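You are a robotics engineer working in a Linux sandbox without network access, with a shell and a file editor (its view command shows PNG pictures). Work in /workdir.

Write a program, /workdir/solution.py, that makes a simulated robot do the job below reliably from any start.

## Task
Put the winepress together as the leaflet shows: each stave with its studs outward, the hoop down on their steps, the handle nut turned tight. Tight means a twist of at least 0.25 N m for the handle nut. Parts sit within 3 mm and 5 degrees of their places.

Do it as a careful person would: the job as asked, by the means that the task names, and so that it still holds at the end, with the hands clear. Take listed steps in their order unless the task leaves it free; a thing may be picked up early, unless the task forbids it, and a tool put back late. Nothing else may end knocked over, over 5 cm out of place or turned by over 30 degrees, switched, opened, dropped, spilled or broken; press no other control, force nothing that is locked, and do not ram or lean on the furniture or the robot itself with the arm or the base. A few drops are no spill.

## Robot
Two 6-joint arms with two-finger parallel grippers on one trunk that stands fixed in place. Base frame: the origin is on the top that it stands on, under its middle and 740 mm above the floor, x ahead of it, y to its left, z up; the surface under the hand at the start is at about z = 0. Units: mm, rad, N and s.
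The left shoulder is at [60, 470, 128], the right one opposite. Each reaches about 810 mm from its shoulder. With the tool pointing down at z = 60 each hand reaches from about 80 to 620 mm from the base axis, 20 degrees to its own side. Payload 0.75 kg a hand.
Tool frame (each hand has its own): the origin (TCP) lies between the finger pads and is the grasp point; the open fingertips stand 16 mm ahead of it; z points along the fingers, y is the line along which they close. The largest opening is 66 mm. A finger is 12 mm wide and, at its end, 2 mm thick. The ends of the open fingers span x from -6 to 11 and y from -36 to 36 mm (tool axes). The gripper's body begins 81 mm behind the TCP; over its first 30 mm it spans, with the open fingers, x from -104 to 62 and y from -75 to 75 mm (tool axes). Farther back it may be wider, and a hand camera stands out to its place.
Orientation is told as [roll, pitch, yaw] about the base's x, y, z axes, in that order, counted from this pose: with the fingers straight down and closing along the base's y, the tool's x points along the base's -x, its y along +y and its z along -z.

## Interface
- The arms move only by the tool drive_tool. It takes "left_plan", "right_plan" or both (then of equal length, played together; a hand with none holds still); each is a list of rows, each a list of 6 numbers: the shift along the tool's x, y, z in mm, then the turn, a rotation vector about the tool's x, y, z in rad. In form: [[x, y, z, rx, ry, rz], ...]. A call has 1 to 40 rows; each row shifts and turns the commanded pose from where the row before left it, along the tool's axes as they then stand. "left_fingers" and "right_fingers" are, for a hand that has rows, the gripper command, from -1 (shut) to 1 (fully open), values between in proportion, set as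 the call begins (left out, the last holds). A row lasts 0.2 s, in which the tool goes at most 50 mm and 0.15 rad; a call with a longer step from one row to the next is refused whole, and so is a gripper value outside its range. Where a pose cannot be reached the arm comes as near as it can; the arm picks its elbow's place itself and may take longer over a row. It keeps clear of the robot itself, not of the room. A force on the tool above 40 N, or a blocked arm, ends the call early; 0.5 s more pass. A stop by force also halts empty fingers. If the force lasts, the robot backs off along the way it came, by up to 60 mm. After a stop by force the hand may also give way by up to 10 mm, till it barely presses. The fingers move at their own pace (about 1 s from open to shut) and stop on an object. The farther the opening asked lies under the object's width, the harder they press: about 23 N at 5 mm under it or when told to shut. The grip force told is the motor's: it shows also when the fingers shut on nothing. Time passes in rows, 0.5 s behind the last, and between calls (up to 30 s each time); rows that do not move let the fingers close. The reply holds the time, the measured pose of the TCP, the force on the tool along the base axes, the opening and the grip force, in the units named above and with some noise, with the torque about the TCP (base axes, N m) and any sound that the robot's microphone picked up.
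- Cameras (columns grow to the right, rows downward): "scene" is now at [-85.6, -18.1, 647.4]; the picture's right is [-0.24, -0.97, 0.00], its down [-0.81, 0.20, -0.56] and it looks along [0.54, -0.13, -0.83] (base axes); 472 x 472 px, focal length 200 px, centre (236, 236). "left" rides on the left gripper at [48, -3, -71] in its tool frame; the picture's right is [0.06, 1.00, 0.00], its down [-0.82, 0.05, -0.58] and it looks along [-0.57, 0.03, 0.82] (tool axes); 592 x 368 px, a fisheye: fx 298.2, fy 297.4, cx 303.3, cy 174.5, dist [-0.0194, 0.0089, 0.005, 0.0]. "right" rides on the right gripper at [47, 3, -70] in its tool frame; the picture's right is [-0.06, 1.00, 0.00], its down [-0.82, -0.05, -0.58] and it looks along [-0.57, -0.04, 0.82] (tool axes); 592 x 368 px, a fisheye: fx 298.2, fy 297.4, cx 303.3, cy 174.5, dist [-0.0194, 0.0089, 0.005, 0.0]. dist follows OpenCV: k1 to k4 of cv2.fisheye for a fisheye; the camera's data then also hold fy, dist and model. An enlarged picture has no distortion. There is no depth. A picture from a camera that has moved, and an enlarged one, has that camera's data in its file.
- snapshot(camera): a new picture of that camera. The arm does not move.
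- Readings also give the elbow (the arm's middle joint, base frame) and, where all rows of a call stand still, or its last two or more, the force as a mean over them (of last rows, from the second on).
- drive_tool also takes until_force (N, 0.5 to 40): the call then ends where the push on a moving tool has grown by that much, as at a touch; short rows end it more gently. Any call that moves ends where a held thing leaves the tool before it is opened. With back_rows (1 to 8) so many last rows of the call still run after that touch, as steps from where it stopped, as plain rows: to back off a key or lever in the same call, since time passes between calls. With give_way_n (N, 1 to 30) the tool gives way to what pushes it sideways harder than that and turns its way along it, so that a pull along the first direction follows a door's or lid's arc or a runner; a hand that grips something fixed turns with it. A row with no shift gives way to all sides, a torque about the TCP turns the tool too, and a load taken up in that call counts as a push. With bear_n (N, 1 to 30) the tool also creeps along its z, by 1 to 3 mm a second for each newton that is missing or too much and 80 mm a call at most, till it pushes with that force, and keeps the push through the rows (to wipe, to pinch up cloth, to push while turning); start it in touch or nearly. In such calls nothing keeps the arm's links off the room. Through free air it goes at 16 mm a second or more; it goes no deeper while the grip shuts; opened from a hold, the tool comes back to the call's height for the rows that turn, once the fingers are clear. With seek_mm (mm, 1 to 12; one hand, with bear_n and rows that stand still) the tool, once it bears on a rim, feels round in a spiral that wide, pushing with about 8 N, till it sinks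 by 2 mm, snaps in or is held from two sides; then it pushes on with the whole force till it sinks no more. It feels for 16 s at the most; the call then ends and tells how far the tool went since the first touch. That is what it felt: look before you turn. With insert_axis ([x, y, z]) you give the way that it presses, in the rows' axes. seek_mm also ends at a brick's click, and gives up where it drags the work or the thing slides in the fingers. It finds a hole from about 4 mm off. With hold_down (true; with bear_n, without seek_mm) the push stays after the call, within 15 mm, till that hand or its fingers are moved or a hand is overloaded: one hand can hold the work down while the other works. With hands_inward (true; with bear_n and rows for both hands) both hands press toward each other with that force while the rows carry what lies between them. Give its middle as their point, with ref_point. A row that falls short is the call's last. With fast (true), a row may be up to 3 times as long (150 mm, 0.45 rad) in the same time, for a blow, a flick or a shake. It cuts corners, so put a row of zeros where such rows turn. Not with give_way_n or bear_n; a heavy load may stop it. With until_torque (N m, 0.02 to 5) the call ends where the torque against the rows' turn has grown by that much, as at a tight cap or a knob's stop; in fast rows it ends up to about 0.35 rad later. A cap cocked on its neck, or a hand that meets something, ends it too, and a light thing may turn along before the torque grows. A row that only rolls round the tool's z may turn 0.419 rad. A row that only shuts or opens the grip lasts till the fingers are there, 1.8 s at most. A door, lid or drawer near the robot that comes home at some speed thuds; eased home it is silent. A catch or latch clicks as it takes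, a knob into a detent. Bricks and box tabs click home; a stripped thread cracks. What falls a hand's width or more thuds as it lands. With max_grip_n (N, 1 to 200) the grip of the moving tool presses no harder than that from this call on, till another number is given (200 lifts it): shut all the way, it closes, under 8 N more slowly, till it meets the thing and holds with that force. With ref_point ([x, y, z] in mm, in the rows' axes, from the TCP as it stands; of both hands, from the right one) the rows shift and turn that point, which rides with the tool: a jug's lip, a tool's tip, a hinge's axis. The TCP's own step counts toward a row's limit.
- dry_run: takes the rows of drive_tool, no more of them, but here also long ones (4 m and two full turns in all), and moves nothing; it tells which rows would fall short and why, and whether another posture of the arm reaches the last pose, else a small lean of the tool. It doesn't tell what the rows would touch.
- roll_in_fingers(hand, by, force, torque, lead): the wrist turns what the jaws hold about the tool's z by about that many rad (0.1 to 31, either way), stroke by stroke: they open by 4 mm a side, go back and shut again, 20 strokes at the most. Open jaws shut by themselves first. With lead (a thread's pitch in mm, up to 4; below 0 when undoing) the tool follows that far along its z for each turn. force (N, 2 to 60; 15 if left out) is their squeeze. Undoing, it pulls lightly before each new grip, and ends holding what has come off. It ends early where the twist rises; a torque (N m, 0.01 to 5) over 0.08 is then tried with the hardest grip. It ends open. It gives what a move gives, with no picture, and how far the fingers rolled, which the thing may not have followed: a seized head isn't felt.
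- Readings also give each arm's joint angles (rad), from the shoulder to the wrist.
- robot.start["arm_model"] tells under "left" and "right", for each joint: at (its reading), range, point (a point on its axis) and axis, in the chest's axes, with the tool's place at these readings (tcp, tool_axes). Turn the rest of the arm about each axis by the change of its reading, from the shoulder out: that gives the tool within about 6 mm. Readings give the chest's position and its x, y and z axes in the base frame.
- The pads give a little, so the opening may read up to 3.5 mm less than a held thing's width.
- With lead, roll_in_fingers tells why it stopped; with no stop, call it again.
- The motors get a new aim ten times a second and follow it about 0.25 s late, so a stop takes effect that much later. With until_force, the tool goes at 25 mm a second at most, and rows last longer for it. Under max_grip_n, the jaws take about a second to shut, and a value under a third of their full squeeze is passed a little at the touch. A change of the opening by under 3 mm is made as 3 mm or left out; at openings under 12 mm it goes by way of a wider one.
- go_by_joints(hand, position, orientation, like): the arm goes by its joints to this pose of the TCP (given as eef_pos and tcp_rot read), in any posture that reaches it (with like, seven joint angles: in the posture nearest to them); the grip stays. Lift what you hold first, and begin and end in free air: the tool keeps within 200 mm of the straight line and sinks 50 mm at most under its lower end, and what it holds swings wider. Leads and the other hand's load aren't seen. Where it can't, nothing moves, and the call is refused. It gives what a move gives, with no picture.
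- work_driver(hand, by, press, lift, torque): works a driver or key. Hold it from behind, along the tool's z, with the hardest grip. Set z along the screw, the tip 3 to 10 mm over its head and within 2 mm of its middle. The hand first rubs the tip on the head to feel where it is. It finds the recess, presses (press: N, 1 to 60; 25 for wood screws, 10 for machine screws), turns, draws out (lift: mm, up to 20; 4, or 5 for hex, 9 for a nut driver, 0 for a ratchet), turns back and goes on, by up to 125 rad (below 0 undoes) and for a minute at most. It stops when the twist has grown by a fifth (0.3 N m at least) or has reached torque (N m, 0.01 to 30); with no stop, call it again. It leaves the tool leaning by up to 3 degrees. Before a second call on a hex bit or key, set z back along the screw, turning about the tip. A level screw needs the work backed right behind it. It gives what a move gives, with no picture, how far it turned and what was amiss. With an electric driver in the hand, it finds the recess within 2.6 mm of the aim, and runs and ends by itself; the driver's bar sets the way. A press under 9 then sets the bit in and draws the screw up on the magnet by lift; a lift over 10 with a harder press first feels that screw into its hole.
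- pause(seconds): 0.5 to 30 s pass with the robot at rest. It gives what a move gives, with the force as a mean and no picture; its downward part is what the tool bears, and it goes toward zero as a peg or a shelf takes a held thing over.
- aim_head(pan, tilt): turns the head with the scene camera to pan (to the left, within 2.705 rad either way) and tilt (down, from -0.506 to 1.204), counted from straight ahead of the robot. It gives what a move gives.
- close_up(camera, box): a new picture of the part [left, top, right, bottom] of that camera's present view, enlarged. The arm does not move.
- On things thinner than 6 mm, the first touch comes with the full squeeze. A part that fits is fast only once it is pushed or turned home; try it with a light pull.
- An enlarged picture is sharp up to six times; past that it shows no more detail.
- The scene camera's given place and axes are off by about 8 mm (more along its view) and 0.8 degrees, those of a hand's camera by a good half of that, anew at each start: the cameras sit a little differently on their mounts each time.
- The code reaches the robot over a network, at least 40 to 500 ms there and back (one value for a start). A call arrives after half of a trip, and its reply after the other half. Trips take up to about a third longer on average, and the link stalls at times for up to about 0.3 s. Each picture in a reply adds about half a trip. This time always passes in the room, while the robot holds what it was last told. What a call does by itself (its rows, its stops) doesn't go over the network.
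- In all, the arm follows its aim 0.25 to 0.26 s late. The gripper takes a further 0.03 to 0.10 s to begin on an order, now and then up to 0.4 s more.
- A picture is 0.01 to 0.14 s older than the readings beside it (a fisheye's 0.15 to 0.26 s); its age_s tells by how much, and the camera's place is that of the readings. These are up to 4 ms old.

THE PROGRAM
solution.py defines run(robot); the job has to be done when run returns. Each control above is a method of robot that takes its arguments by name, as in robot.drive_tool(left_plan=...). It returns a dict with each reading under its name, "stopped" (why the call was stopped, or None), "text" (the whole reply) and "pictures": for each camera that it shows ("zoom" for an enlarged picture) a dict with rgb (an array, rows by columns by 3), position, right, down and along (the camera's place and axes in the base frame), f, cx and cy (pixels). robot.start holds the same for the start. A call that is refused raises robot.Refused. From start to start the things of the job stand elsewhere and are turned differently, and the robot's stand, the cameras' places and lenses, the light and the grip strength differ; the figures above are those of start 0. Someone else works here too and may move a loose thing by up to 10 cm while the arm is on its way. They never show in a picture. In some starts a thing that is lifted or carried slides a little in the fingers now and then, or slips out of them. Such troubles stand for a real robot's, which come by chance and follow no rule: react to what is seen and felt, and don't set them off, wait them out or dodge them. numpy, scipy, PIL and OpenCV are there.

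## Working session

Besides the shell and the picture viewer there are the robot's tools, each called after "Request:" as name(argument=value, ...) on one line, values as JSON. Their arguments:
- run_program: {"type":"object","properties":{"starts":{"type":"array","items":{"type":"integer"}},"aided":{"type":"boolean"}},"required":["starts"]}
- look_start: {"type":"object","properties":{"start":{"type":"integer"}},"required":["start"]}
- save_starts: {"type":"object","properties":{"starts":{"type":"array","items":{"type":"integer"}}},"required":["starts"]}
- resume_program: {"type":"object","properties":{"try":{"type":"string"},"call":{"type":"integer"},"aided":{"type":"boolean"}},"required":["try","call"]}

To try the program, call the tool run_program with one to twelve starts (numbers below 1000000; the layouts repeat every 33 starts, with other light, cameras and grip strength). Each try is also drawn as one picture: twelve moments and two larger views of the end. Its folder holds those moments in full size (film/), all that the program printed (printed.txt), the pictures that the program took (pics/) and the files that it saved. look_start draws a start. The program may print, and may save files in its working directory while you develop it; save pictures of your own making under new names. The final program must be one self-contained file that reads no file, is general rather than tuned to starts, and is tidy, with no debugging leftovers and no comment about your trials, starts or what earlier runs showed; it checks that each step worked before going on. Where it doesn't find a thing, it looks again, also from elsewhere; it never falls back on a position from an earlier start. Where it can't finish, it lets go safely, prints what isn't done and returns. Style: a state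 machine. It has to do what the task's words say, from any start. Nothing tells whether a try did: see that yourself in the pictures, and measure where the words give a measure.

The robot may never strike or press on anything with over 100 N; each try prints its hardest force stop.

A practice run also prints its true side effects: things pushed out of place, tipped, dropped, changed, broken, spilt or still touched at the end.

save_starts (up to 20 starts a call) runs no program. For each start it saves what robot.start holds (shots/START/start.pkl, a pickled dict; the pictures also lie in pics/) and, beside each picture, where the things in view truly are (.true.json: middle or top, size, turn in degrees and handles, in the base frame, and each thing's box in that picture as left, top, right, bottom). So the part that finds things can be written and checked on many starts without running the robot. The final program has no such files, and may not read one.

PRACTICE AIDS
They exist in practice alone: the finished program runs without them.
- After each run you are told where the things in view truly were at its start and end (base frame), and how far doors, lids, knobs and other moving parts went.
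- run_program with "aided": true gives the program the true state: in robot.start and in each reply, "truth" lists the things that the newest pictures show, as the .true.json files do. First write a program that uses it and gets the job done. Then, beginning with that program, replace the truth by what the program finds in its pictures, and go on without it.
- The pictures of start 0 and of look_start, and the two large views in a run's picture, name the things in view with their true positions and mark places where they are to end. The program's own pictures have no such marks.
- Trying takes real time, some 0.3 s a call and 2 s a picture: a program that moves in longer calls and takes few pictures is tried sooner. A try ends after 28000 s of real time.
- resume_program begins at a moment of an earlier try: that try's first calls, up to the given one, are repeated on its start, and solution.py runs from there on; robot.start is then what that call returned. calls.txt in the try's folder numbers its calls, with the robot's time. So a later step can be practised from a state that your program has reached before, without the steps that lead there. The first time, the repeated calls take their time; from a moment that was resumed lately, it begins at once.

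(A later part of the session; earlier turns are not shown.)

```bash
cd /workdir; cat src/00_head.py src/10_geometry.py src/20_shapes.py src/25_parts.py
```

```text
"""Puts the winepress together: disc, plate, spacers, staves, hoop, washer and handle nut."""

import itertools
import math
from collections import Counter
from enum import Enum, auto
from functools import lru_cache, partial

import cv2
import numpy as np
from scipy.ndimage import uniform_filter
from scipy.optimize import least_squares
from scipy.spatial import ConvexHull
from scipy.spatial.transform import Rotation

# ---------------------------------------------------------------- poses

UP = np.array([0.0, 0.0, 1.0])
TOOL_DOWN = np.diag([-1.0, 1.0, -1.0])
DEGREE = math.pi / 180


def rot(vector):
    return cv2.Rodrigues(np.asarray(vector, float).reshape(3, 1))[0]


def rotvec(matrix):
    return Rotation.from_matrix(matrix[:3, :3]).as_rotvec()


def about_y(angle):
    cos, sin = math.cos(angle), math.sin(angle)
    return np.array([[cos, 0, sin], [0, 1, 0], [-sin, 0, cos]])


def about_z(angle):
    cos, sin = math.cos(angle), math.sin(angle)
    return np.array([[cos, -sin, 0], [sin, cos, 0], [0, 0, 1]])


def pose(position=(0.0, 0.0, 0.0), matrix=None):
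    result = np.eye(4)
    result[:3, 3] = position
    if matrix is not None:
        result[:3, :3] = matrix
    return result


def standing(position, yaw=0.0):
    return pose(position, about_z(yaw))


def inverse(frame):
    return np.linalg.inv(frame)


def apply(frame, points):
    return np.asarray(points, float) @ frame[:3, :3].T + frame[:3, 3]


def shifted(frame, shift):
    return pose(frame[:3, 3] + shift, frame[:3, :3])


def raised(frame, height):
    return shifted(frame, height * UP)


def nudged(frame, change, pivot=None):
    """A pose shifted by change[:3] and turned by change[3:6] about a point, all in the axes of the pose's parent."""
    pivot = frame[:3, 3] if pivot is None else pivot
    turn = rot(change[3:6])
    return pose(pivot + change[:3] + turn @ (frame[:3, 3] - pivot), turn @ frame[:3, :3])


def difference(frame, reference, point=(0.0, 0.0, 0.0)):
    """The shift of a point of a body, and the body's turn, from one pose to another."""
    return np.r_[apply(frame, point) - apply(reference, point), rotvec(frame[:3, :3] @ reference[:3, :3].T)]


def yaw_of(frame):
    return math.atan2(frame[1, 0], frame[0, 0])


def levelled(frame, height=0.0):
    return standing([frame[0, 3], frame[1, 3], height], yaw_of(frame))


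def tilt_of(frame):
    return math.acos(np.clip(frame[2, 2], -1.0, 1.0))


def turn_of(first, second):
    return math.acos(np.clip(((first[:3, :3] * second[:3, :3]).sum() - 1) / 2, -1.0, 1.0))


def wrap(angle, period=2 * math.pi):
    return (angle + period / 2) % period - period / 2


def unit(vector):
    vector = np.asarray(vector, float)
    return vector / np.maximum(np.linalg.norm(vector, axis=-1, keepdims=True), 1e-9)


def length(vector):
    return math.sqrt(np.dot(vector, vector))


def heading(angle):
    return np.array([math.cos(angle), math.sin(angle), 0.0])


def bearing_of(vector):
    return math.atan2(vector[1], vector[0])


def turn_between(first, second):
    """The shortest rotation that takes one direction into another."""
    axis = np.cross(first, second)
    return rot(unit(axis) * math.atan2(length(axis), float(np.dot(first, second))))


def leaning(yaw, lean):
    """The tool's axes when it faces yaw and its fingers lean forward; the camera is then on the low side."""
    return about_z(yaw) @ about_y(-lean) @ TOOL_DOWN


def corners_of(low, high):
    return np.array(list(itertools.product(*zip(low, high))), float)


# ---------------------------------------------------------------- shapes

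PLAIN, LIT, RIDGE = range(3)
OUTLINE, CREASE, BRIGHT = range(3)
ANY, RED, WOOD, BROWN, GOLD, STEEL, BLACK, WHITE = range(8)
EDGE_ON = 0.008


class Convex:
    """The convex solid round some corners."""

    def __init__(self, corners):
        corners = np.asarray(corners, float)
        hull = ConvexHull(corners)
        faces = np.unique(hull.equations.round(4), axis=0)
        self.normals, self.distances = faces[:, :3], -faces[:, 3]
        self.edges = []
        for face, neighbours in enumerate(hull.neighbors):
            for other in neighbours[neighbours > face]:
                first, second = hull.equations[[face, other], :3]
                if first @ second < 0.999:
                    start, end = corners[np.intersect1d(hull.simplices[face], hull.simplices[other])]
                    self.edges.append((start, end, first, second))

    def cloud(self, step):
        return np.concatenate([np.linspace(start, end, 2 + int(length(end - start) / step))
                               for start, end, _, _ in self.edges])

    def span(self, starts, rays, grow):
        """Where rays enter and leave the solid."""
        room = self.distances + grow - starts @ self.normals.T
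        rate = rays @ self.normals.T
        rate = np.where(np.abs(rate) < 1e-9, 1e-9, rate)
        reach = room / rate
        return np.where(rate < 0, reach, -np.inf).max(1), np.where(rate > 0, reach, np.inf).min(1)

    def distance(self, points):
        return (points @ self.normals.T - self.distances).max(1)


def box(low, high, frame=np.eye(4)):
    return Convex(apply(frame, corners_of(low, high)))


class Cylinder:
    """An upright cylinder."""

    def __init__(self, radius, low, high, centre=(0.0, 0.0)):
        self.radius, self.low, self.high, self.centre = radius, low, high, np.array(centre, float)

    def cloud(self, step):
        angles = np.linspace(0, 2 * math.pi, max(6, int(2 * math.pi * self.radius / step)), endpoint=False)
        ring = self.centre + self.radius * np.c_[np.cos(angles), np.sin(angles)]
        levels = 2 + int((self.high - self.low) / max(step, self.radius))
        return np.concatenate([np.c_[ring, np.full(len(ring), z)] for z in np.linspace(self.low, self.high, levels)])

    def span(self, starts, rays, grow):
        flat, way = starts[:, :2] - self.centre, rays[:, :2]
        square = (way ** 2).sum(1) + 1e-9
        nearest = -(flat * way).sum(1) / square
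        inside = nearest ** 2 - ((flat ** 2).sum(1) - (self.radius + grow) ** 2) / square
        half = np.where(inside > 0, np.sqrt(np.abs(inside)), -1e9)
        rise = np.where(np.abs(rays[:, 2]) < 1e-9, 1e-9, rays[:, 2])
        first, second = (self.low - grow - starts[:, 2]) / rise, (self.high + grow - starts[:, 2]) / rise
        return (np.maximum(nearest - half, np.minimum(first, second)),
                np.minimum(nearest + half, np.maximum(first, second)))

    def distance(self, points):
        aside = np.hypot(points[:, 0] - self.centre[0], points[:, 1] - self.centre[1]) - self.radius
        above = np.maximum(self.low - points[:, 2], points[:, 2] - self.high)
        return np.hypot(np.maximum(aside, 0), np.maximum(above, 0)) + np.minimum(np.maximum(aside, above), 0)


def shaft(radius):
    return Cylinder(radius, -1e4, 1e4) if radius else None


class Shape:
    """A rigid thing: the edges that a camera can see of it, and the solids, each perhaps hollow, that it fills.

    An edge sample is a point, its tangent, and for each of the two faces that meet there the face's normal and the
    direction into it. A LIT edge borders an upward face that outshines its surroundings; a RIDGE shows only where
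    it is part of the outline. The bulk, if given, is a coarser set of solids to keep clear of.
    """

    def __init__(self, solids=(), step=5.0):
        self.samples, self.barrels, self.solids = [np.zeros((0, 20))], [], [(solid, None) for solid in solids]
        self.bulk, self.step = None, step

    def finished(self):
        self.samples, self.bulk = np.concatenate(self.samples), self.bulk or self.solids
        self.cloud = np.unique(np.concatenate([solid.cloud(self.step) for solid, _ in self.bulk]).round(2), axis=0)
        self.middle = (self.cloud.min(0) + self.cloud.max(0)) / 2
        self.radius = float(np.linalg.norm(self.cloud - self.middle, axis=1).max())
        return self

    def edge(self, points, tangents, first, second, colour, mark=PLAIN):
        points = np.asarray(points, float)
        tangents, first, second = (unit(np.broadcast_to(v, points.shape)) for v in (tangents, first, second))
        into_first, into_second = np.cross(tangents, first), np.cross(tangents, second)
        into_first *= -np.sign((into_first * second).sum(1, keepdims=True))
        into_second *= -np.sign((into_second * first).sum(1, keepdims=True))
        marks = np.tile([colour, mark], (len(points), 1))
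        self.samples.append(np.c_[points, tangents, first, second, into_first, into_second, marks])

    def line(self, start, end, first, second, colour, step, mark=PLAIN):
        start, end = np.asarray(start, float), np.asarray(end, float)
        count = max(1, round(length(end - start) / step))
        parts = (np.arange(count)[:, None] + 1.0) / (count + 1.0)
        self.edge(start + parts * (end - start), end - start, first, second, colour, mark)

    def circle(self, radius, height, facing, outward, colour, count, mark=PLAIN, gap=0.0, centre=(0.0, 0.0)):
        angles = gap + (np.arange(count) + 0.5) / count * (2 * math.pi - 2 * gap)
        radial = np.c_[np.cos(angles), np.sin(angles), np.zeros(count)]
        points = radius * radial + [centre[0], centre[1], height]
        self.edge(points, np.cross(UP, radial), facing * UP, outward * radial, colour, mark)

    def barrel(self, radius, low, high, colour, count):
        self.barrels.append((radius, low + (np.arange(count) + 1.0) / (count + 1.0) * (high - low), colour))

    def tube(self, bore, radius, low, high, colour, count, foot=True):
        self.circle(radius, high, 1, 1, colour, count)
        if foot:
            self.circle(radius, low, -1, 1, colour, count)
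        if high - low > 6:
            self.barrel(radius, low, high, colour, int((high - low) / 3))
        self.solids.append((Cylinder(radius, low, high), shaft(bore)))

    def prism(self, profile, half, colour, step):
        """The edges of a counter-clockwise (x, z) profile drawn out along y; hollow corners are left out."""
        corners = np.array([[x, 0.0, z] for x, z in profile])
        sides = np.roll(corners, -1, 0) - corners
        normals = unit(np.cross([0.0, 1.0, 0.0], sides))
        across = np.array([0.0, half, 0.0])
        for k, corner in enumerate(corners):
            for end in (across, -across):
                self.line(corner + end, corner + sides[k] + end, normals[k], end, colour, step)
            if sides[k] @ normals[k - 1] < 0:
                self.line(corner - across, corner + across, normals[k - 1], normals[k], colour, step / 2)

    def block(self, solid, colour, step, mark=RIDGE):
        for start, end, first, second in solid.edges:
            self.line(start, end, first, second, colour, min(step, length(end - start) / 5), mark)
        self.solids.append((solid, None))

    def edges_from(self, eye, up):
        """All edge samples as seen from a point: place, tangent, own side, colour, kind, and which face the eye."""
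        points, tangents, first, second, into_first, into_second = np.split(self.samples[:, :18], 6, axis=1)
        colours, marks = self.samples[:, 18:].astype(int).T
        sight = unit(eye - points)
        facing_first, facing_second = (first * sight).sum(1), (second * sight).sum(1)
        crease = (facing_first > EDGE_ON) & (facing_second > EDGE_ON)
        higher = (first - second) @ up
        take_first = np.where(crease, higher >= 0, facing_first > EDGE_ON)
        own = np.where(take_first[:, None], into_first, into_second)
        kinds = np.where(crease, CREASE, OUTLINE)
        kinds[(marks == LIT) & take_first | crease & (np.abs(higher) > 0.6)] = BRIGHT
        shown = np.maximum(facing_first, facing_second) > EDGE_ON
        shown &= ~crease | (np.minimum(facing_first, facing_second) > 0.06) & (marks != RIDGE)
        columns = [[points], [tangents], [own], [colours], [kinds], [shown]]
        for radius, heights, colour in self.barrels:
            far, count = max(length(eye[:2]), radius * 1.0001), len(heights)
            for side in (-1, 1):
                radial = heading(bearing_of(eye) + side * math.acos(radius / far))
                values = (radius * radial + heights[:, None] * UP, np.tile(UP, (count, 1)), np.tile(-radial, (count, 1)),
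                          np.full(count, colour), np.full(count, OUTLINE), np.full(count, far > radius * 1.15))
                for column, value in zip(columns, values):
                    column.append(value)
        return [np.concatenate(column) for column in columns]

    def hides(self, points, eye, grow):
        rays = eye - points
        nearest = 0.5 / np.linalg.norm(rays, axis=1)
        hidden = np.zeros(len(points), bool)
        for solid, hollow in self.solids:
            enter, leave = solid.span(points, rays, grow)
            enter, leave = np.maximum(enter, nearest), np.minimum(leave, 1.0)
            hit = enter < leave
            if hollow is not None and hit.any():
                hollow_enter, hollow_leave = hollow.span(points, rays, -grow)
                hit &= (enter < hollow_enter) | (leave > hollow_leave)
            hidden |= hit
        return hidden

    def distance(self, points):
        nearest = np.full(len(points), np.inf)
        for solid, hollow in self.bulk:
            away = solid.distance(points)
            nearest = np.minimum(nearest, away if hollow is None else np.maximum(away, -hollow.distance(points)))
        return nearest


class Thing:
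    """A shape at a pose in the base frame."""

    def __init__(self, shape, frame, kind=None):
        self.shape, self.pose, self.kind = shape, frame, kind

    @property
    def middle(self):
        return apply(self.pose, self.shape.middle)

    @property
    def points(self):
        return apply(self.pose, self.shape.cloud)

    @property
    def bottom(self):
        return float((self.shape.cloud @ self.pose[2, :3]).min() + self.pose[2, 3])

    def at(self, frame):
        return Thing(self.shape, frame, self.kind)

    def gap(self, other, enough):
        """The distance to another thing; anything beyond enough counts as enough."""
        if length(self.middle - other.middle) > self.shape.radius + other.shape.radius + enough:
            return enough
        between = inverse(other.pose) @ self.pose
        least = enough
        for points, shape in ((apply(between, self.shape.cloud), other.shape),
                              (apply(inverse(between), other.shape.cloud), self.shape)):
            points = points[((points - shape.middle) ** 2).sum(1) < (shape.radius + enough) ** 2]
            if len(points):
                least = min(least, float(shape.distance(points).min()))
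        return least


# ---------------------------------------------------------------- the winepress, the room and the gripper (mm)

FLOOR, SOCKET_TOP, SOCKET_RING, SPINDLE_TOP = 62.0, 82.0, 63.1, 200.0
STAVE_STEP, STAVE_LENGTH = 90.0, 112.0
THREAD_START, PITCH = 10.3, 1.75
SOCKETS = [standing(SOCKET_RING * heading(angle * DEGREE) + FLOOR * UP, angle * DEGREE) for angle in range(18, 360, 36)]
SLOTS = [standing([x, y, 6.0]) for x in (25.0, -25.0) for y in (-96.0, -48.0, 0.0, 48.0, 96.0)]
FINGERTIP = np.array([3.7, 0.0, 15.4])
WIDEST = 66.0


def pan_shape():
    """The origin is on the table under the spindle, and x points along the spout."""
    shape = Shape()
    shape.circle(97.8, 76.3, 1, 1, RED, 100, gap=0.26)
    shape.circle(93.7, 76.3, 1, -1, RED, 100, LIT, gap=0.26)
    shape.circle(97.8, 62.4, -1, 1, RED, 80, gap=0.26)
    shape.barrel(5.9, SOCKET_TOP, 125.0, ANY, 10)
    shape.circle(4.0, SPINDLE_TOP, 1, 1, ANY, 12)
    shape.solids = [(Cylinder(97.8, 62.4, 76.3), shaft(93.7)), (Cylinder(97.8, FLOOR - 1, FLOOR), None),
                    (Cylinder(6.0, FLOOR, SPINDLE_TOP), None)]
    shape.bulk = [shape.solids[0], shape.solids[2], (Cylinder(98.0, 0.0, FLOOR), None),
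                  (Cylinder(73.0, FLOOR, SOCKET_TOP), shaft(54.0)), (box([90, -19, 60], [124, 19, 77]), None)]
    depth = SOCKET_TOP - FLOOR
    for socket in SOCKETS:
        for thick, wide, outward in ((8.73, 16.55, 1), (6.35, 14.32, -1)):
            rim = apply(socket, [[thick, -wide, depth], [thick, wide, depth], [-thick, wide, depth], [-thick, -wide, depth]])
            for start, end in zip(rim, np.roll(rim, -1, 0)):
                shape.line(start, end, UP, outward * np.cross(end - start, UP), RED, 5.0, LIT)
        shape.solids.append((box([-8.73, -16.55, 0], [8.73, 16.55, depth], socket),
                             box([-6.35, -14.32, -500], [6.35, 14.32, 500], socket)))
    for side in (-1, 1):
        shape.line([100, side * 17.6, 71], [122, side * 17.6, 71], UP, [0, side, 0], RED, 3.0)
    for angle in (60, 180, 300):
        foot = 91.5 * heading(angle * DEGREE)[:2]
        shape.circle(13.0, 3.0, 1, 1, BLACK, 16, centre=foot)
        shape.bulk.append((Cylinder(13.0, 0.0, 60.0, foot), None))
    return shape.finished()


def stave_shape():
    """The origin is in the middle of the foot, and x points to the side with the studs and the step."""
    profile = [(-6, 0), (6, 0), (6, STAVE_STEP), (1, STAVE_STEP), (1, 102), (-3, STAVE_LENGTH), (-6, STAVE_LENGTH)]
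    neck = [[x, y, z] for x, z in profile[3:] + [(-6, STAVE_STEP)] for y in (-14, 14)]
    shape = Shape([box([-6, -14, 0], [6, 14, STAVE_STEP]), Convex(neck)])
    shape.prism(profile, 14.0, WOOD, 3.0)
    return shape.finished()


def wheel_shape(colour, thickness, hub, height):
    shape = Shape()
    shape.tube(6.5, 51.0, 0.0, thickness, colour, 80)
    shape.tube(6.5, hub, thickness, height, colour, 36, foot=False)
    shape.circle(6.5, height, 1, -1, colour, 20)
    return shape.finished()


def ring_shape(colour, bore, radius, height, band=()):
    shape = Shape()
    count = int(30 + radius)
    shape.tube(bore, radius, 0.0, height, colour, count)
    shape.circle(bore, height, 1, -1, colour, int(15 + bore))
    shape.circle(bore, 0.0, -1, -1, colour, int(15 + bore))
    for level in band:
        shape.circle(radius, level, -1, 1, ANY, count)
    return shape.finished()


def nut_shape():
    """The handle lies along x."""
    shape = Shape([Cylinder(11.0, 0.0, 22.0)])
    bar = [corners_of(-half, half) + 30 * UP for half in np.array([41.4, 6.6, 7.8]) - 3.5 * (1 - np.eye(3))]
    shape.block(Convex(np.concatenate(bar)), RED, 3.0)
    shape.circle(15.8, 0.0, -1, 1, RED, 60, RIDGE)
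    shape.circle(13.0, 22.0, 1, 1, RED, 40, RIDGE)
    shape.bulk = [shape.solids[1], (Cylinder(16.0, 0.0, 10.0), shaft(6.5)), (Cylinder(13.0, 10.0, 22.0), shaft(6.5))]
    return shape.finished()


def screwed(frame, turn):
    """The nut's pose after a clockwise turn on its thread."""
    return frame @ standing([0, 0, -PITCH * turn / (2 * math.pi)], -turn)


def rack_shape():
    shape = Shape(step=12.0)
    shape.block(box([-44, -125, 0], [44, 125, 22]), ANY, 5.0, PLAIN)
    return shape.finished()


def leaflet_shape():
    """The origin is in the middle of the lower edge; the board leans back along x."""
    shape = Shape(step=25.0)
    shape.block(box([0, -209, 2], [3, 209, 298], pose(matrix=about_y(30 * DEGREE))), WHITE, 6.0)
    shape.bulk = [(Convex([[x, y, z] for x, z in ((-3, 0), (147, 262), (160, 262), (230, 0)) for y in (-212, 212)]), None)]
    return shape.finished()


def pole_shape():
    """The scene camera's pole, of which only the foot can hide anything."""
    shape = Shape([Cylinder(40.0, 0.0, 30.0)], 25.0)
    shape.bulk = [(solid, None) for solid in (Cylinder(58.0, 0.0, 60.0, (5, 0)), Cylinder(45.0, 60.0, 300.0, (-25, 0)),
                                              Cylinder(45.0, 300.0, 720.0, (-165, 0)))]
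    return shape.finished()


def finger_corner(side, opening, near, outer, back):
    """A point on one of a finger's four long edges, some way back from its tip."""
    return np.array([8.7 + 0.205 * back if near else -1.3 - 0.352 * back,
                     side * (opening / 2 + 0.097 * back + outer * (1.72 + 0.327 * back)), FINGERTIP[2] - back])


@lru_cache(maxsize=None)
def fingers_shape(opening):
    shape = Shape(step=6.0)
    for side in (-1, 1):
        corners = [finger_corner(side, opening, *which) for which in itertools.product((0, 1), (0, 1), (0, 62))]
        root = corners_of([-22, side * (opening / 2 + 5), -76], [21, side * (opening / 2 + 36), -50])
        shape.solids.append((Convex(np.r_[corners, root]), None))
        inner, outer, far, near = [0, -side, 0.097], [0, side, 0.424], [-1, 0, 0.352], [1, 0, 0.205]
        for start, end, first, second, step in (((0, 0, 0), (0, 0, 50), inner, far, 2.5),
                                                ((1, 1, 0), (1, 1, 35), outer, near, 2.0),
                                                ((0, 0, 0), (1, 0, 0), inner, UP, 1.0)):
            shape.line(finger_corner(side, opening, *start), finger_corner(side, opening, *end), first, second, BLACK, step)
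    return shape.finished()


class Kind:
    """A sort of part, with the colour, height and radius of the face by which it is spotted from above."""

    def __init__(self, name, shape, colour, level, radius, height, turns_alike=0, reversible=False):
        self.name, self.shape, self.colour, self.level, self.radius = name, shape, colour, level, radius
        self.height, self.turns_alike, self.reversible = height, turns_alike, reversible

    @property
    def round(self):
        return self.turns_alike == 0

    def half_turned(self, frame, axis):
        """A pose of the part after half a turn about one of its own axes."""
        return nudged(frame, np.r_[0.0, 0.0, 0.0, math.pi * frame[:3, axis]], apply(frame, self.height / 2 * UP))


PAN = Kind("pan", pan_shape(), RED, 73.0, 94.0, SPINDLE_TOP, 1)
DISC = Kind("drain disc", wheel_shape(STEEL, 3.0, 14.0, 22.0), STEEL, 4.0, 50.0, 22.0)
PLATE = Kind("pressing plate", wheel_shape(BROWN, 16.0, 22.0, 30.0), BROWN, 14.0, 51.0, 30.0)
SPACER = Kind("spacer block", ring_shape(WOOD, 6.5, 25.0, 30.0, (11.0, 19.0)), WOOD, 27.0, 26.0, 30.0, reversible=True)
STAVE = Kind("stave", stave_shape(), WOOD, 60.0, 14.0, STAVE_LENGTH, 1)
HOOP = Kind("hoop", ring_shape(ANY, 66.4, 71.0, 18.0), BLACK, 9.0, 69.0, 18.0, reversible=True)
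WASHER = Kind("thrust washer", ring_shape(GOLD, 6.6, 19.0, 10.0), GOLD, 7.0, 19.0, 10.0, reversible=True)
NUT = Kind("handle nut", nut_shape(), RED, 27.0, 20.0, 38.0, 2)
RACK = Kind("rack", rack_shape(), WOOD, 70.0, 90.0, 22.0, 1)
LEAFLET = Kind("leaflet", leaflet_shape(), WHITE, 0.0, 209.0, 260.0, 1)
PALM = Shape([box([-30, -76, -112], [34, 76, -75]), box([30, -20, -105], [63, 20, -66]),
              box([-105, -26, -155], [-25, 26, -81]), box([-32, -38, -200], [36, 38, -100])], 12.0).finished()
ARM_BASE = Shape([Cylinder(122.0, 0.0, 24.0), Cylinder(76.0, 24.0, 85.0), Cylinder(62.0, 85.0, 165.0),
                  box([-230, -55, 0], [0, 55, 80])], 25.0).finished()
CAMERA_POLE = pole_shape()
ARM_LINK = Shape([box([-36, -36, -30], [36, 36, 335])], 30.0).finished()
```

```bash
cd /workdir; cat src/30_vision.py src/35_finder.py
```

```text
# ---------------------------------------------------------------- pictures

# Ranges of log red/green, log blue/green and log brightness, each counted from the colour of the table.
COLOURS = {RED: ((0.42, 9), (-0.4, 0.4), (-9, 9)), WOOD: ((0.045, 0.3), (-0.38, -0.05), (-0.55, 9)),
           BROWN: ((0.17, 0.45), (-0.4, -0.08), (-1.1, 0.05)), GOLD: ((0.02, 0.6), (-9, -0.45), (-9, 9)),
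           STEEL: ((-0.3, -0.04), (0.03, 0.4), (-0.6, 9)), BLACK: ((-0.35, 0.25), (-0.4, 0.5), (-9, -0.75)),
           WHITE: ((-0.3, -0.05), (0.06, 0.4), (0.2, 9))}
SOFTNESS = (0.015, 0.015, 0.08)
DRIFT = (1.2, 1.2, 1.2)


def camera_pose(picture):
    left, _, right = np.linalg.svd(np.c_[picture["right"], picture["down"], picture["along"]])
    return pose(picture["position"], left @ right)


class View:
    """A picture without distortion, with the camera's pose, the table's colour in it, and the robot's parts."""

    def __init__(self, picture, camera, table=None, robot_parts=()):
        self.rgb = np.asarray(picture["rgb"], np.float32)
        self.focal, self.centre = picture["f"], np.array([picture["cx"], picture["cy"]]) - 0.5
        self.camera, self.table, self.robot_parts = camera, table, list(robot_parts)
        self.blurred = {}

    def project(self, points):
        points = np.atleast_2d(points)
        return self.centre + self.focal * points[:, :2] / np.maximum(points[:, 2:], 1.0)

    def pixels_of(self, points):
        return self.project(apply(inverse(self.camera), points))

    def contains(self, pixels, margin=0):
        height, width = self.rgb.shape[:2]
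        return (pixels >= margin).all(1) & (pixels[:, 0] < width - margin) & (pixels[:, 1] < height - margin)

    def sample(self, pixels, blur=1.0):
        if blur not in self.blurred:
            self.blurred[blur] = cv2.GaussianBlur(self.rgb, (0, 0), blur)
        pixels = pixels.astype(np.float32)
        return cv2.remap(self.blurred[blur], pixels[..., 0], pixels[..., 1], cv2.INTER_LINEAR,
                         borderMode=cv2.BORDER_REPLICATE)

    def shades(self, rgb):
        logs = np.log((rgb + 6) / (self.table + 6))
        return logs[..., 0] - logs[..., 1], logs[..., 2] - logs[..., 1], logs.mean(-1)

    def likeness(self, colour, rgb):
        """How well pixels go with one of the parts' colours, from 0 to 1."""
        like = np.ones(rgb.shape[:-1])
        if colour != ANY and self.table is not None:
            for shade, (low, high), soft in zip(self.shades(rgb), COLOURS[colour], SOFTNESS):
                like *= np.clip(0.5 + np.minimum(shade - low, high - shade) / (3 * soft), 0, 1)
        return like

    def hidden(self, points, things, grow=1.0):
        """Which points the things hide from the camera."""
        eye, hidden = self.camera[:3, 3], np.zeros(len(points), bool)
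        rays = unit(points - eye)
        for thing in things:
            way = thing.middle - eye
            near = np.flatnonzero(way @ way - (rays @ way) ** 2 < (thing.shape.radius + grow) ** 2)
            if len(near):
                back = inverse(thing.pose)
                hidden[near] |= thing.shape.hides(apply(back, points[near]), apply(back, eye), grow)
        return hidden


class Sight:
    """One shape in one view, behind some other things. placing(x) gives its pose for the unknowns x."""

    def __init__(self, view, shape, placing, others=()):
        self.view, self.shape, self.placing, self.others = view, shape, placing, list(others)
        self.points, self.hits, self.merit = np.zeros((0, 3)), np.zeros(0), 0.0

    def search(self, x, reach):
        """Looks across each visible edge, up to reach mm to either side, for edges in the picture."""
        view, placed = self.view, self.placing(x)
        frame = inverse(view.camera) @ placed
        eye = inverse(frame)[:3, 3]
        points, tangents, own, colours, kinds, shown = self.shape.edges_from(eye, placed[2, :3])
        seen = apply(frame, points)
        pixels = view.project(seen)
        along = view.project(apply(frame, points + 0.1 * tangents)) - pixels
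        scale = view.focal / np.maximum(seen[:, 2], 1.0)
        index = np.flatnonzero(shown & (seen[:, 2] > 10) & view.contains(pixels, 5)
                               & (np.linalg.norm(along, axis=1) > 0.015 * scale))
        index = index[~self.shape.hides(points[index], eye, -0.15)]
        index = index[~view.hidden(apply(placed, points[index]), self.others, 0.6)]
        self.points, self.hits, self.merit = points[index], np.zeros(len(index)), 0.0
        if not len(index):
            return
        pixels, along, colours, kinds = pixels[index], unit(along[index]), colours[index], kinds[index]
        self.normals = along[:, ::-1] * [-1, 1]
        inward = view.project(apply(frame, points[index] + 0.1 * own[index])) - pixels
        self.normals *= np.where((inward * self.normals).sum(1) < 0, -1, 1)[:, None]
        self.pixels, self.scale = pixels, float(np.median(scale[index]))
        half = max(reach * self.scale, 4.0)
        step = 0.5 if half < 14 else 1.0 if half < 36 else 2.0
        offsets = np.arange(-int(half / step) - 7, int(half / step) + 8) * step
        lines = pixels[:, None] + offsets[None, :, None] * self.normals[:, None]
        blur = max(0.8, step)
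        profile = sum(view.sample(lines + k * blur * along[:, None], blur) for k in (-3, -1.5, 0, 1.5, 3)) / 5
        lag = 2 if step < 1 else 1
        change = profile[:, 2 * lag:] - profile[:, :-2 * lag]
        level = profile[:, lag:-lag].mean(2) + 25
        grey = change.mean(2)
        tint = np.linalg.norm(change - grey[..., None], axis=2)
        strength = np.where((kinds == BRIGHT)[:, None] & (grey <= 0), 0, np.hypot(grey, 1.5 * tint))
        before, middle, after = strength[:, :-2], strength[:, 1:-1], strength[:, 2:]
        peak = (middle > before) & (middle >= after)
        bend = np.minimum(before + after - 2 * middle, -1e-6)
        self.found = offsets[lag + 1:-lag - 1] + step * np.clip(0.5 * (before - after) / bend, -0.5, 0.5)
        contrast = np.maximum(middle - 1.0, 0) / level[:, 1:-1]
        places = np.arange(lag + 1, len(offsets) - lag - 1)
        inner, outer = np.minimum(places + 2 * lag + 1, len(offsets) - 1), np.maximum(places - 2 * lag - 1, 0)
        fitting = np.ones(contrast.shape)
        for colour in set(colours) - {ANY}:
            like, outline = view.likeness(colour, profile[colours == colour]), kinds[colours == colour] == OUTLINE
            fitting[colours == colour] = (0.35 + 0.65 * like[:, inner]) * (1 - 0.5 * outline[:, None] * like[:, outer])
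        self.edges = np.where(peak, contrast ** 2 / (contrast ** 2 + 0.04 ** 2), 0)
        self.worth = self.edges * fitting

    def offsets(self, x):
        return ((self.view.pixels_of(apply(self.placing(x), self.points)) - self.pixels) * self.normals).sum(1)

    def pull(self, offsets, width):
        """Where the picture's edges draw each sample, and how surely."""
        nearness = self.worth * np.exp(-0.5 * ((self.found - offsets[:, None]) / width) ** 2)
        total = nearness.sum(1)
        return (nearness * self.found).sum(1) / (total + 1e-9) - offsets, total / (total + 0.2)

    def judge(self, x):
        if len(self.points):
            near = np.abs(self.found - self.offsets(x)[:, None]) < max(1.0, 0.35 * self.scale)
            self.hits, self.merit = (self.edges * near).max(1), (self.worth * near).max(1).sum()


class Fit:
    """Finds the unknowns x that lay the shapes on the pictures' edges. Each is 0, give or take its spread.

    Its support is the share of the edges that should be in view which the pictures do show. Its merit, by which
    fits are compared, also counts whether those edges have the right colours. Its evidence grows with their number.
    """

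    def __init__(self, sights, spread, reach, start=(), finest=1.2):
        spread = np.asarray(spread, float)
        x = np.r_[start, np.zeros(len(spread) - len(start))]
        information = np.diag(spread ** -2.0)
        for reach in [reach] + [step for step in (8.0, 3.0, 1.2) if finest <= step < 0.65 * reach]:
            for sight in sights:
                sight.search(x, reach)
            active = [sight for sight in sights if len(sight.points)]
            slopes = [self.slope(sight, x, spread) for sight in active]
            for part in (0.55, 0.55, 0.45, 0.38, 0.3, 0.25, 0.2):
                information, drift = np.diag(spread ** -2.0), -x / spread ** 2
                for sight, slope in zip(active, slopes):
                    width = max(part * reach * sight.scale, 0.9)
                    error, trust = sight.pull(sight.offsets(x), width)
                    trust = trust / (2.5 * width) ** 2
                    information += slope.T @ (trust[:, None] * slope)
                    drift += slope.T @ (trust * error)
                x = x + np.linalg.solve(information, drift)
        for sight in sights:
            sight.judge(x)
        hits = np.concatenate([sight.hits for sight in sights])
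        self.sights, self.x, self.covariance = sights, x, np.linalg.inv(information)
        self.samples, self.support = len(hits), float(hits.sum() / (len(hits) + 3))
        self.pose, self.merit = sights[0].placing(x), sum(sight.merit for sight in sights) / (len(hits) + 10)
        self.evidence = (self.merit - 0.3) * len(hits)

    @staticmethod
    def slope(sight, x, spread):
        here, steps = sight.offsets(x), np.minimum(spread, 1.0) * 1e-3
        return np.array([(sight.offsets(x + step * axis) - here) / step for step, axis in zip(steps, np.eye(len(x)))]).T


def surest_fit(sights, likely, possible, starts):
    """The fit within the likely spread, unless one from the starts, within the possible spread, is clearly better."""
    staying = Fit(sights, likely, 1.2)
    roaming = max((Fit(sights, possible, 3.0, start) for start in [(), *starts]), key=lambda fit: fit.merit)
    if roaming.merit > 1.06 * staying.merit:
        return Fit(sights, possible, 1.2, roaming.x)
    return Fit(sights, likely, 1.2, staying.x)


def sights_of(views, things, others=(), pivot=None):
    """Things that move as one, by a shift and a turn about a pivot. Three more unknowns shift them in each later view."""
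    pivot = things[0].middle if pivot is None else pivot

    def placing(frame, index, x):
        return shifted(nudged(frame, x, pivot), x[3 * index + 3:3 * index + 6] if index else 0.0)

    return [Sight(view, thing.shape, partial(placing, thing.pose, index),
                  [other for other in itertools.chain(things, others, view.robot_parts) if other is not thing])
            for index, view in enumerate(views) for thing in things]


def fit_things(views, things, spread, reach, others=(), pivot=None, start=(), finest=1.2):
    return Fit(sights_of(views, things, others, pivot), spread + DRIFT * (len(views) - 1), reach, start, finest)


def moved(things, frame):
    """Copies of things that move as one, with the first of them at a pose."""
    return [thing.at(frame @ inverse(things[0].pose) @ thing.pose) for thing in things]


def best_fit(views, guesses, spread, reach, others=()):
    """Tries several guesses, each a list of things, and refines those that the pictures bear out best."""
    rough = [(fit_things(views, things, spread, reach, others, finest=3.0), things) for things in guesses]
    likeliest = [moved(things, fit.pose) for fit, things in sorted(rough, key=lambda pair: -pair[0].merit)[:3]]
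    return max((fit_things(views, things, spread, 3.0, others) for things in guesses[:1] + likeliest),
               key=lambda fit: fit.merit)


# ---------------------------------------------------------------- finding things on the table

CELL = 4.0
GRID = np.stack(np.meshgrid(np.arange(-50, 780, CELL), np.arange(-760, 640, CELL), indexing="ij"), -1)
ON_TABLE = (25.0, 25.0, 3.0, 0.01, 0.01, 0.25)
LEVEL = (25.0, 25.0, 2.0, 1e-4, 1e-4, 0.25)
RESTING = (25.0, 25.0, 0.01, 1e-4, 1e-4, 0.25)
ON_PRESS = (3.0, 3.0, 8.0, 0.08, 0.08, 0.25)
ANYHOW = (15.0, 15.0, 15.0, 0.3, 0.3, 0.3)
VOXEL = 6.0
TUMBLES = Rotation.random(2500, 0).as_matrix()


def table_colour(views, things):
    """The middling colour of the table in front of the robot, or None if too little of it is in view."""
    points = np.c_[GRID[25:130:2, 80:300:2].reshape(-1, 2), np.zeros(53 * 110)]
    colours = []
    for view in views:
        pixels = view.pixels_of(points)
        free = view.contains(pixels) & ~view.hidden(points, list(things) + view.robot_parts, 8.0)
        if free.any():
            colours.append(view.sample(pixels[None, free])[0])
    return np.median(np.concatenate(colours), 0) if sum(map(len, colours)) > 100 else None


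def colour_map(views, colour, level):
    """How much of a colour lies at each cell of a level plane, and which cells are in view."""
    points = np.dstack([GRID, np.full(GRID.shape[:2], level)]).reshape(-1, 3)
    total, count = np.zeros(GRID.shape[:2]), np.zeros(GRID.shape[:2])
    for view in views:
        pixels = view.pixels_of(points)
        seen = view.contains(pixels).reshape(count.shape)
        total += seen * view.likeness(colour, view.sample(pixels.reshape(GRID.shape)))
        count += seen
    return total / np.maximum(count, 1), count > 0


def ring_mean(values, inner, outer):
    span = np.arange(-int(outer / CELL), int(outer / CELL) + 1) * CELL
    radius = np.hypot(*np.meshgrid(span, span))
    kernel = ((radius >= inner) & (radius <= outer)).astype(float)
    return cv2.filter2D(values, -1, kernel / kernel.sum(), borderType=cv2.BORDER_CONSTANT)


def peaks(score, apart, least, most):
    score, found = score.copy(), []
    while len(found) < most and score.max() > least:
        found.append(np.r_[GRID[np.unravel_index(score.argmax(), score.shape)], 0.0])
        score[np.linalg.norm(GRID - found[-1][:2], axis=2) < apart] = 0
    return found


def long_axis(values, centre, radius):
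    """The middle and the direction of the patch round a point."""
    near = np.linalg.norm(GRID - centre[:2], axis=2) < radius
    weights, points = values[near] + 1e-9, GRID[near]
    middle = weights @ points / weights.sum()
    axes = np.linalg.eigh(np.cov(points.T, aweights=weights))[1]
    return np.r_[middle, 0.0], bearing_of(axes[:, 1])


def unexplained(views, colour, level, things):
    """A colour map without what the known things account for."""
    values, _ = colour_map(views, colour, level)
    cells = np.flatnonzero(values > 0.1)
    points = np.c_[GRID.reshape(-1, 2)[cells], np.full(len(cells), level)]
    eye = views[0].camera[:3, 3]
    beyond = eye + (points - eye) * (eye[2] + 2) / (eye[2] - level)
    values.flat[cells[views[0].hidden(beyond, things, 7.0)]] = 0
    return values


def spot(views, kind, things, most=3):
    """The places on the table where things of a kind may stand upright, the likeliest first."""
    values = unexplained(views, kind.colour, kind.level, things)
    if kind is HOOP:
        score = ring_mean(values, 64, 74) - np.maximum(ring_mean(values, 35, 52), ring_mean(values, 86, 100))
    else:
        score = ring_mean(values, 0, kind.radius) - ring_mean(values, kind.radius + 8, kind.radius + 22)
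    places = peaks(score, max(kind.radius, 40), 0.1, most)
    return [long_axis(values, place, 55)[0] for place in places] if kind in (NUT, STAVE) else places


def resting_guesses(views, kind, things, most):
    """For each place where a part may stand on the table, the poses worth trying there."""
    if kind.round:
        near = [standing([x, y, 0]) for x in (0, -16, 16) for y in (0, -16, 16)]
    else:
        near = [standing([0, 0, 0], yaw * DEGREE) for yaw in range(0, 360 // kind.turns_alike, 20)]
    return [[shifted(frame, place) for frame in near] for place in spot(views, kind, things, most)]


def colour_evidence(views, colour, cells, things):
    """At each point of a block, how many views show a colour that no known thing accounts for, less those that don't."""
    points, total = cells.reshape(-1, 3), np.zeros(cells.shape[:-1])
    alike = [thing for thing in things if thing.kind not in (None, RACK) and thing.kind.colour == colour]
    for view in views:
        eye, pixels = view.camera[:3, 3], view.pixels_of(points)
        like = view.likeness(colour, view.sample(pixels.reshape(len(cells), -1, 2))).ravel()
        beyond = eye + (points - eye) * eye[2] / np.maximum(eye[2] - points[:, 2:], 20.0)
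        shown = view.contains(pixels) & ~view.hidden(points, things + view.robot_parts, 2.0)
        total += (shown * (like - 1 + like * ~view.hidden(beyond, alike, 2.0))).reshape(total.shape)
    return total


def tumbled_guesses(views, kind, point, things):
    """For each place near a point where views from several sides show a part's colour, the poses that best fill it."""
    shape, across = kind.shape, np.arange(-150.0, 151.0, VOXEL)
    cells = np.stack(np.meshgrid(point[0] + across, point[1] + across, np.arange(2.0, point[2] + 110.0, VOXEL), indexing="ij"), -1)
    border = int(shape.radius / VOXEL) + 4
    evidence = np.pad(colour_evidence(views, kind.colour, cells, things), border, constant_values=-1.0)
    shown = np.maximum(evidence, 0)
    middles = np.argsort((uniform_filter(shown, 11) - uniform_filter(shown, 3)).ravel())[:900]
    probes = np.random.default_rng(0).uniform(shape.cloud.min(0) - 14, shape.cloud.max(0) + 14, (20000, 3))
    outside = shape.distance(probes)
    core, rind = probes[outside < -1.5][:50] - shape.middle, probes[(outside > 9) & (outside < 14)][:40] - shape.middle

    def mean_of(values, points):
        steps = np.rint(points / VOXEL).astype(int) @ (np.array(values.strides) // values.itemsize)
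        return values.take(middles[:, None] + steps, mode="clip").mean(1)

    scores = np.array([mean_of(evidence, core @ turn.T) - 0.5 * mean_of(shown, rind @ turn.T) for turn in TUMBLES])
    centres = cells[0, 0, 0] + VOXEL * (np.transpose(np.unravel_index(middles, evidence.shape)) - border)
    places = []
    while len(places) < 3 and scores.max() > 0.15:
        near = np.linalg.norm(centres - centres[scores.max(0).argmax()], axis=1) < 30.0
        best = scores[:, near].argmax(1)
        places.append([pose(centres[near][best[index]] - TUMBLES[index] @ shape.middle, TUMBLES[index])
                       for index in np.argsort(-scores[:, near].max(1))[:24]])
        note("tumbled", None, None, round(scores.max(), 2), centres[scores.max(0).argmax()])
        scores[:, near] = 0
    return places


def look_alikes(kind, frame):
    """For a part's pose and each half turn of it, the poses that are easily taken for that one."""
    changes = [standing([0, 0, 0])] + [standing(sense * np.array(shift), sense * turn) for sense in (1, -1)
                                       for shift, turn in (((5, 0, 0), 0), ((0, 5, 0), 0), ((0, 0, 8), 0), ((0, 0, 0), 0.3))]
    return [[turned @ change for change in changes] for turned in [frame] + [kind.half_turned(frame, axis) for axis in range(3)]]


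def spout_evidence(views, frame):
    """How red the views are where a pan at this pose has its spout and legs, and not beside them."""
    spout = corners_of([103, -13, 70], [116, 13, 70])
    flanks = corners_of([108, -27, 70], [116, 27, 70])
    legs = np.array([90 * heading(angle * DEGREE) + z * UP for angle in (60, 180, 300) for z in (12, 24)])
    evidence = 0.0
    for view in views:
        for points, weight in ((spout, 1.0), (flanks, -0.5), (legs, 0.5)):
            pixels = view.pixels_of(apply(frame, points))
            red = view.likeness(RED, view.sample(pixels[None]))[0]
            evidence += weight * (red * view.contains(pixels)).mean()
    return evidence


def fit_pan(views, place):
    """The pan's fit near a place. The sockets give its yaw but for tenths of a turn, and the spout gives the rest."""
    guesses = [[Thing(PAN.shape, standing(place, yaw * DEGREE))] for yaw in (0, 9, 18, 27)]
    frame = best_fit(views, guesses, ON_TABLE, 12.0).pose
    frame = max((frame @ standing([0, 0, 0], yaw * DEGREE) for yaw in range(0, 360, 36)),
                key=lambda turned: spout_evidence(views, turned))
    return fit_things(views, [Thing(PAN.shape, frame)], (10.0, 10.0, 15.0, 0.02, 0.02, 0.05), 3.0)


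def find_leaflet(views, things):
    """The leaflet is the wide white patch whose lower edge stands on the table."""
    white, _ = colour_map(views, WHITE, 0.0)
    ahead, behind = (cv2.blur(np.roll(white, shift, 0), (int(380 / CELL), 9), borderType=cv2.BORDER_CONSTANT)
                     for shift in (-6, 6))
    for place in peaks(ahead - behind, 150, 0.1, 2):
        guesses = [[Thing(LEAFLET.shape, standing(place + [0, y, 0], yaw))] for y in (-30, 0, 30) for yaw in (-0.12, 0, 0.12)]
        fit = best_fit(views, guesses, ON_TABLE, 25.0, things)
        if fit.support > 0.45:
            return fit.pose
    return None


def pattern_sum(values, points):
    """At each cell, the sum of the values at some points counted from that cell."""
    kernel = np.zeros((81, 81))
    np.add.at(kernel, tuple(np.rint(points[:, :2] / CELL).astype(int).T + 40), 1.0)
    return cv2.filter2D(values, -1, kernel, borderType=cv2.BORDER_CONSTANT)


def rack_guesses(views, group):
    """For the two places where the views show most of the colours of a rack and its staves, the poses worth trying."""
    feet = np.reshape([apply(inverse(group[0].pose), stave.pose[:3, 3]) for stave in group[1:]], (-1, 3))
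    rim = np.array([[x, y, 0.0] for x in (-40, 40) for y in range(-120, 121, 24)] + [[0, -120, 0], [0, 120, 0]])
    board = colour_map(views, BROWN, 20.0)[0] + 0.3 * colour_map(views, WOOD, 20.0)[0]
    wood = sum(colour_map(views, WOOD, level)[0] for level in (50.0, 75.0, 100.0)) / 2
    found = []
    for yaw in np.arange(0, 360, 5) * DEGREE:
        score = sum(pattern_sum(values, points @ about_z(yaw).T)
                    for values, points in ((board, rim), (-0.7 * board, rim * [1.7, 1.2, 0]), (wood, feet)))
        found += [(-score[tuple(((place[:2] - GRID[0, 0]) / CELL).astype(int))], standing(place, yaw))
                  for place in peaks(score, 20.0, 1.0, 4)]
    frames = [frame for _, frame in sorted(found, key=lambda pair: pair[0])]
    near = [length(frame[:3, 3] - frames[0][:3, 3]) < 110 for frame in frames]
    places = [[frame for frame, is_near in zip(frames, near) if is_near == which][:24] for which in (True, False)]
    return [frames for frames in places if frames]


def turned_round(things):
    return [thing.at(thing.pose @ standing([0, 0, 0], math.pi * (thing.kind is STAVE))) for thing in things]


def fit_facing(views, things, spread, others):
    """Fits things with their staves facing either way, and gives the better fit with the things as it has them."""
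    tries = [(best_fit(views, [moved(group, group[0].pose @ pose([x, 0, 0])) for x in (-4, 0, 4)], spread, 4.0, others),
              group) for group in (things, turned_round(things))]
    note("facing", None, [fit.merit * 100 for fit, _ in tries])
    fit, group = max(tries, key=lambda pair: pair[0].merit)
    return fit, moved(group, fit.pose)
```

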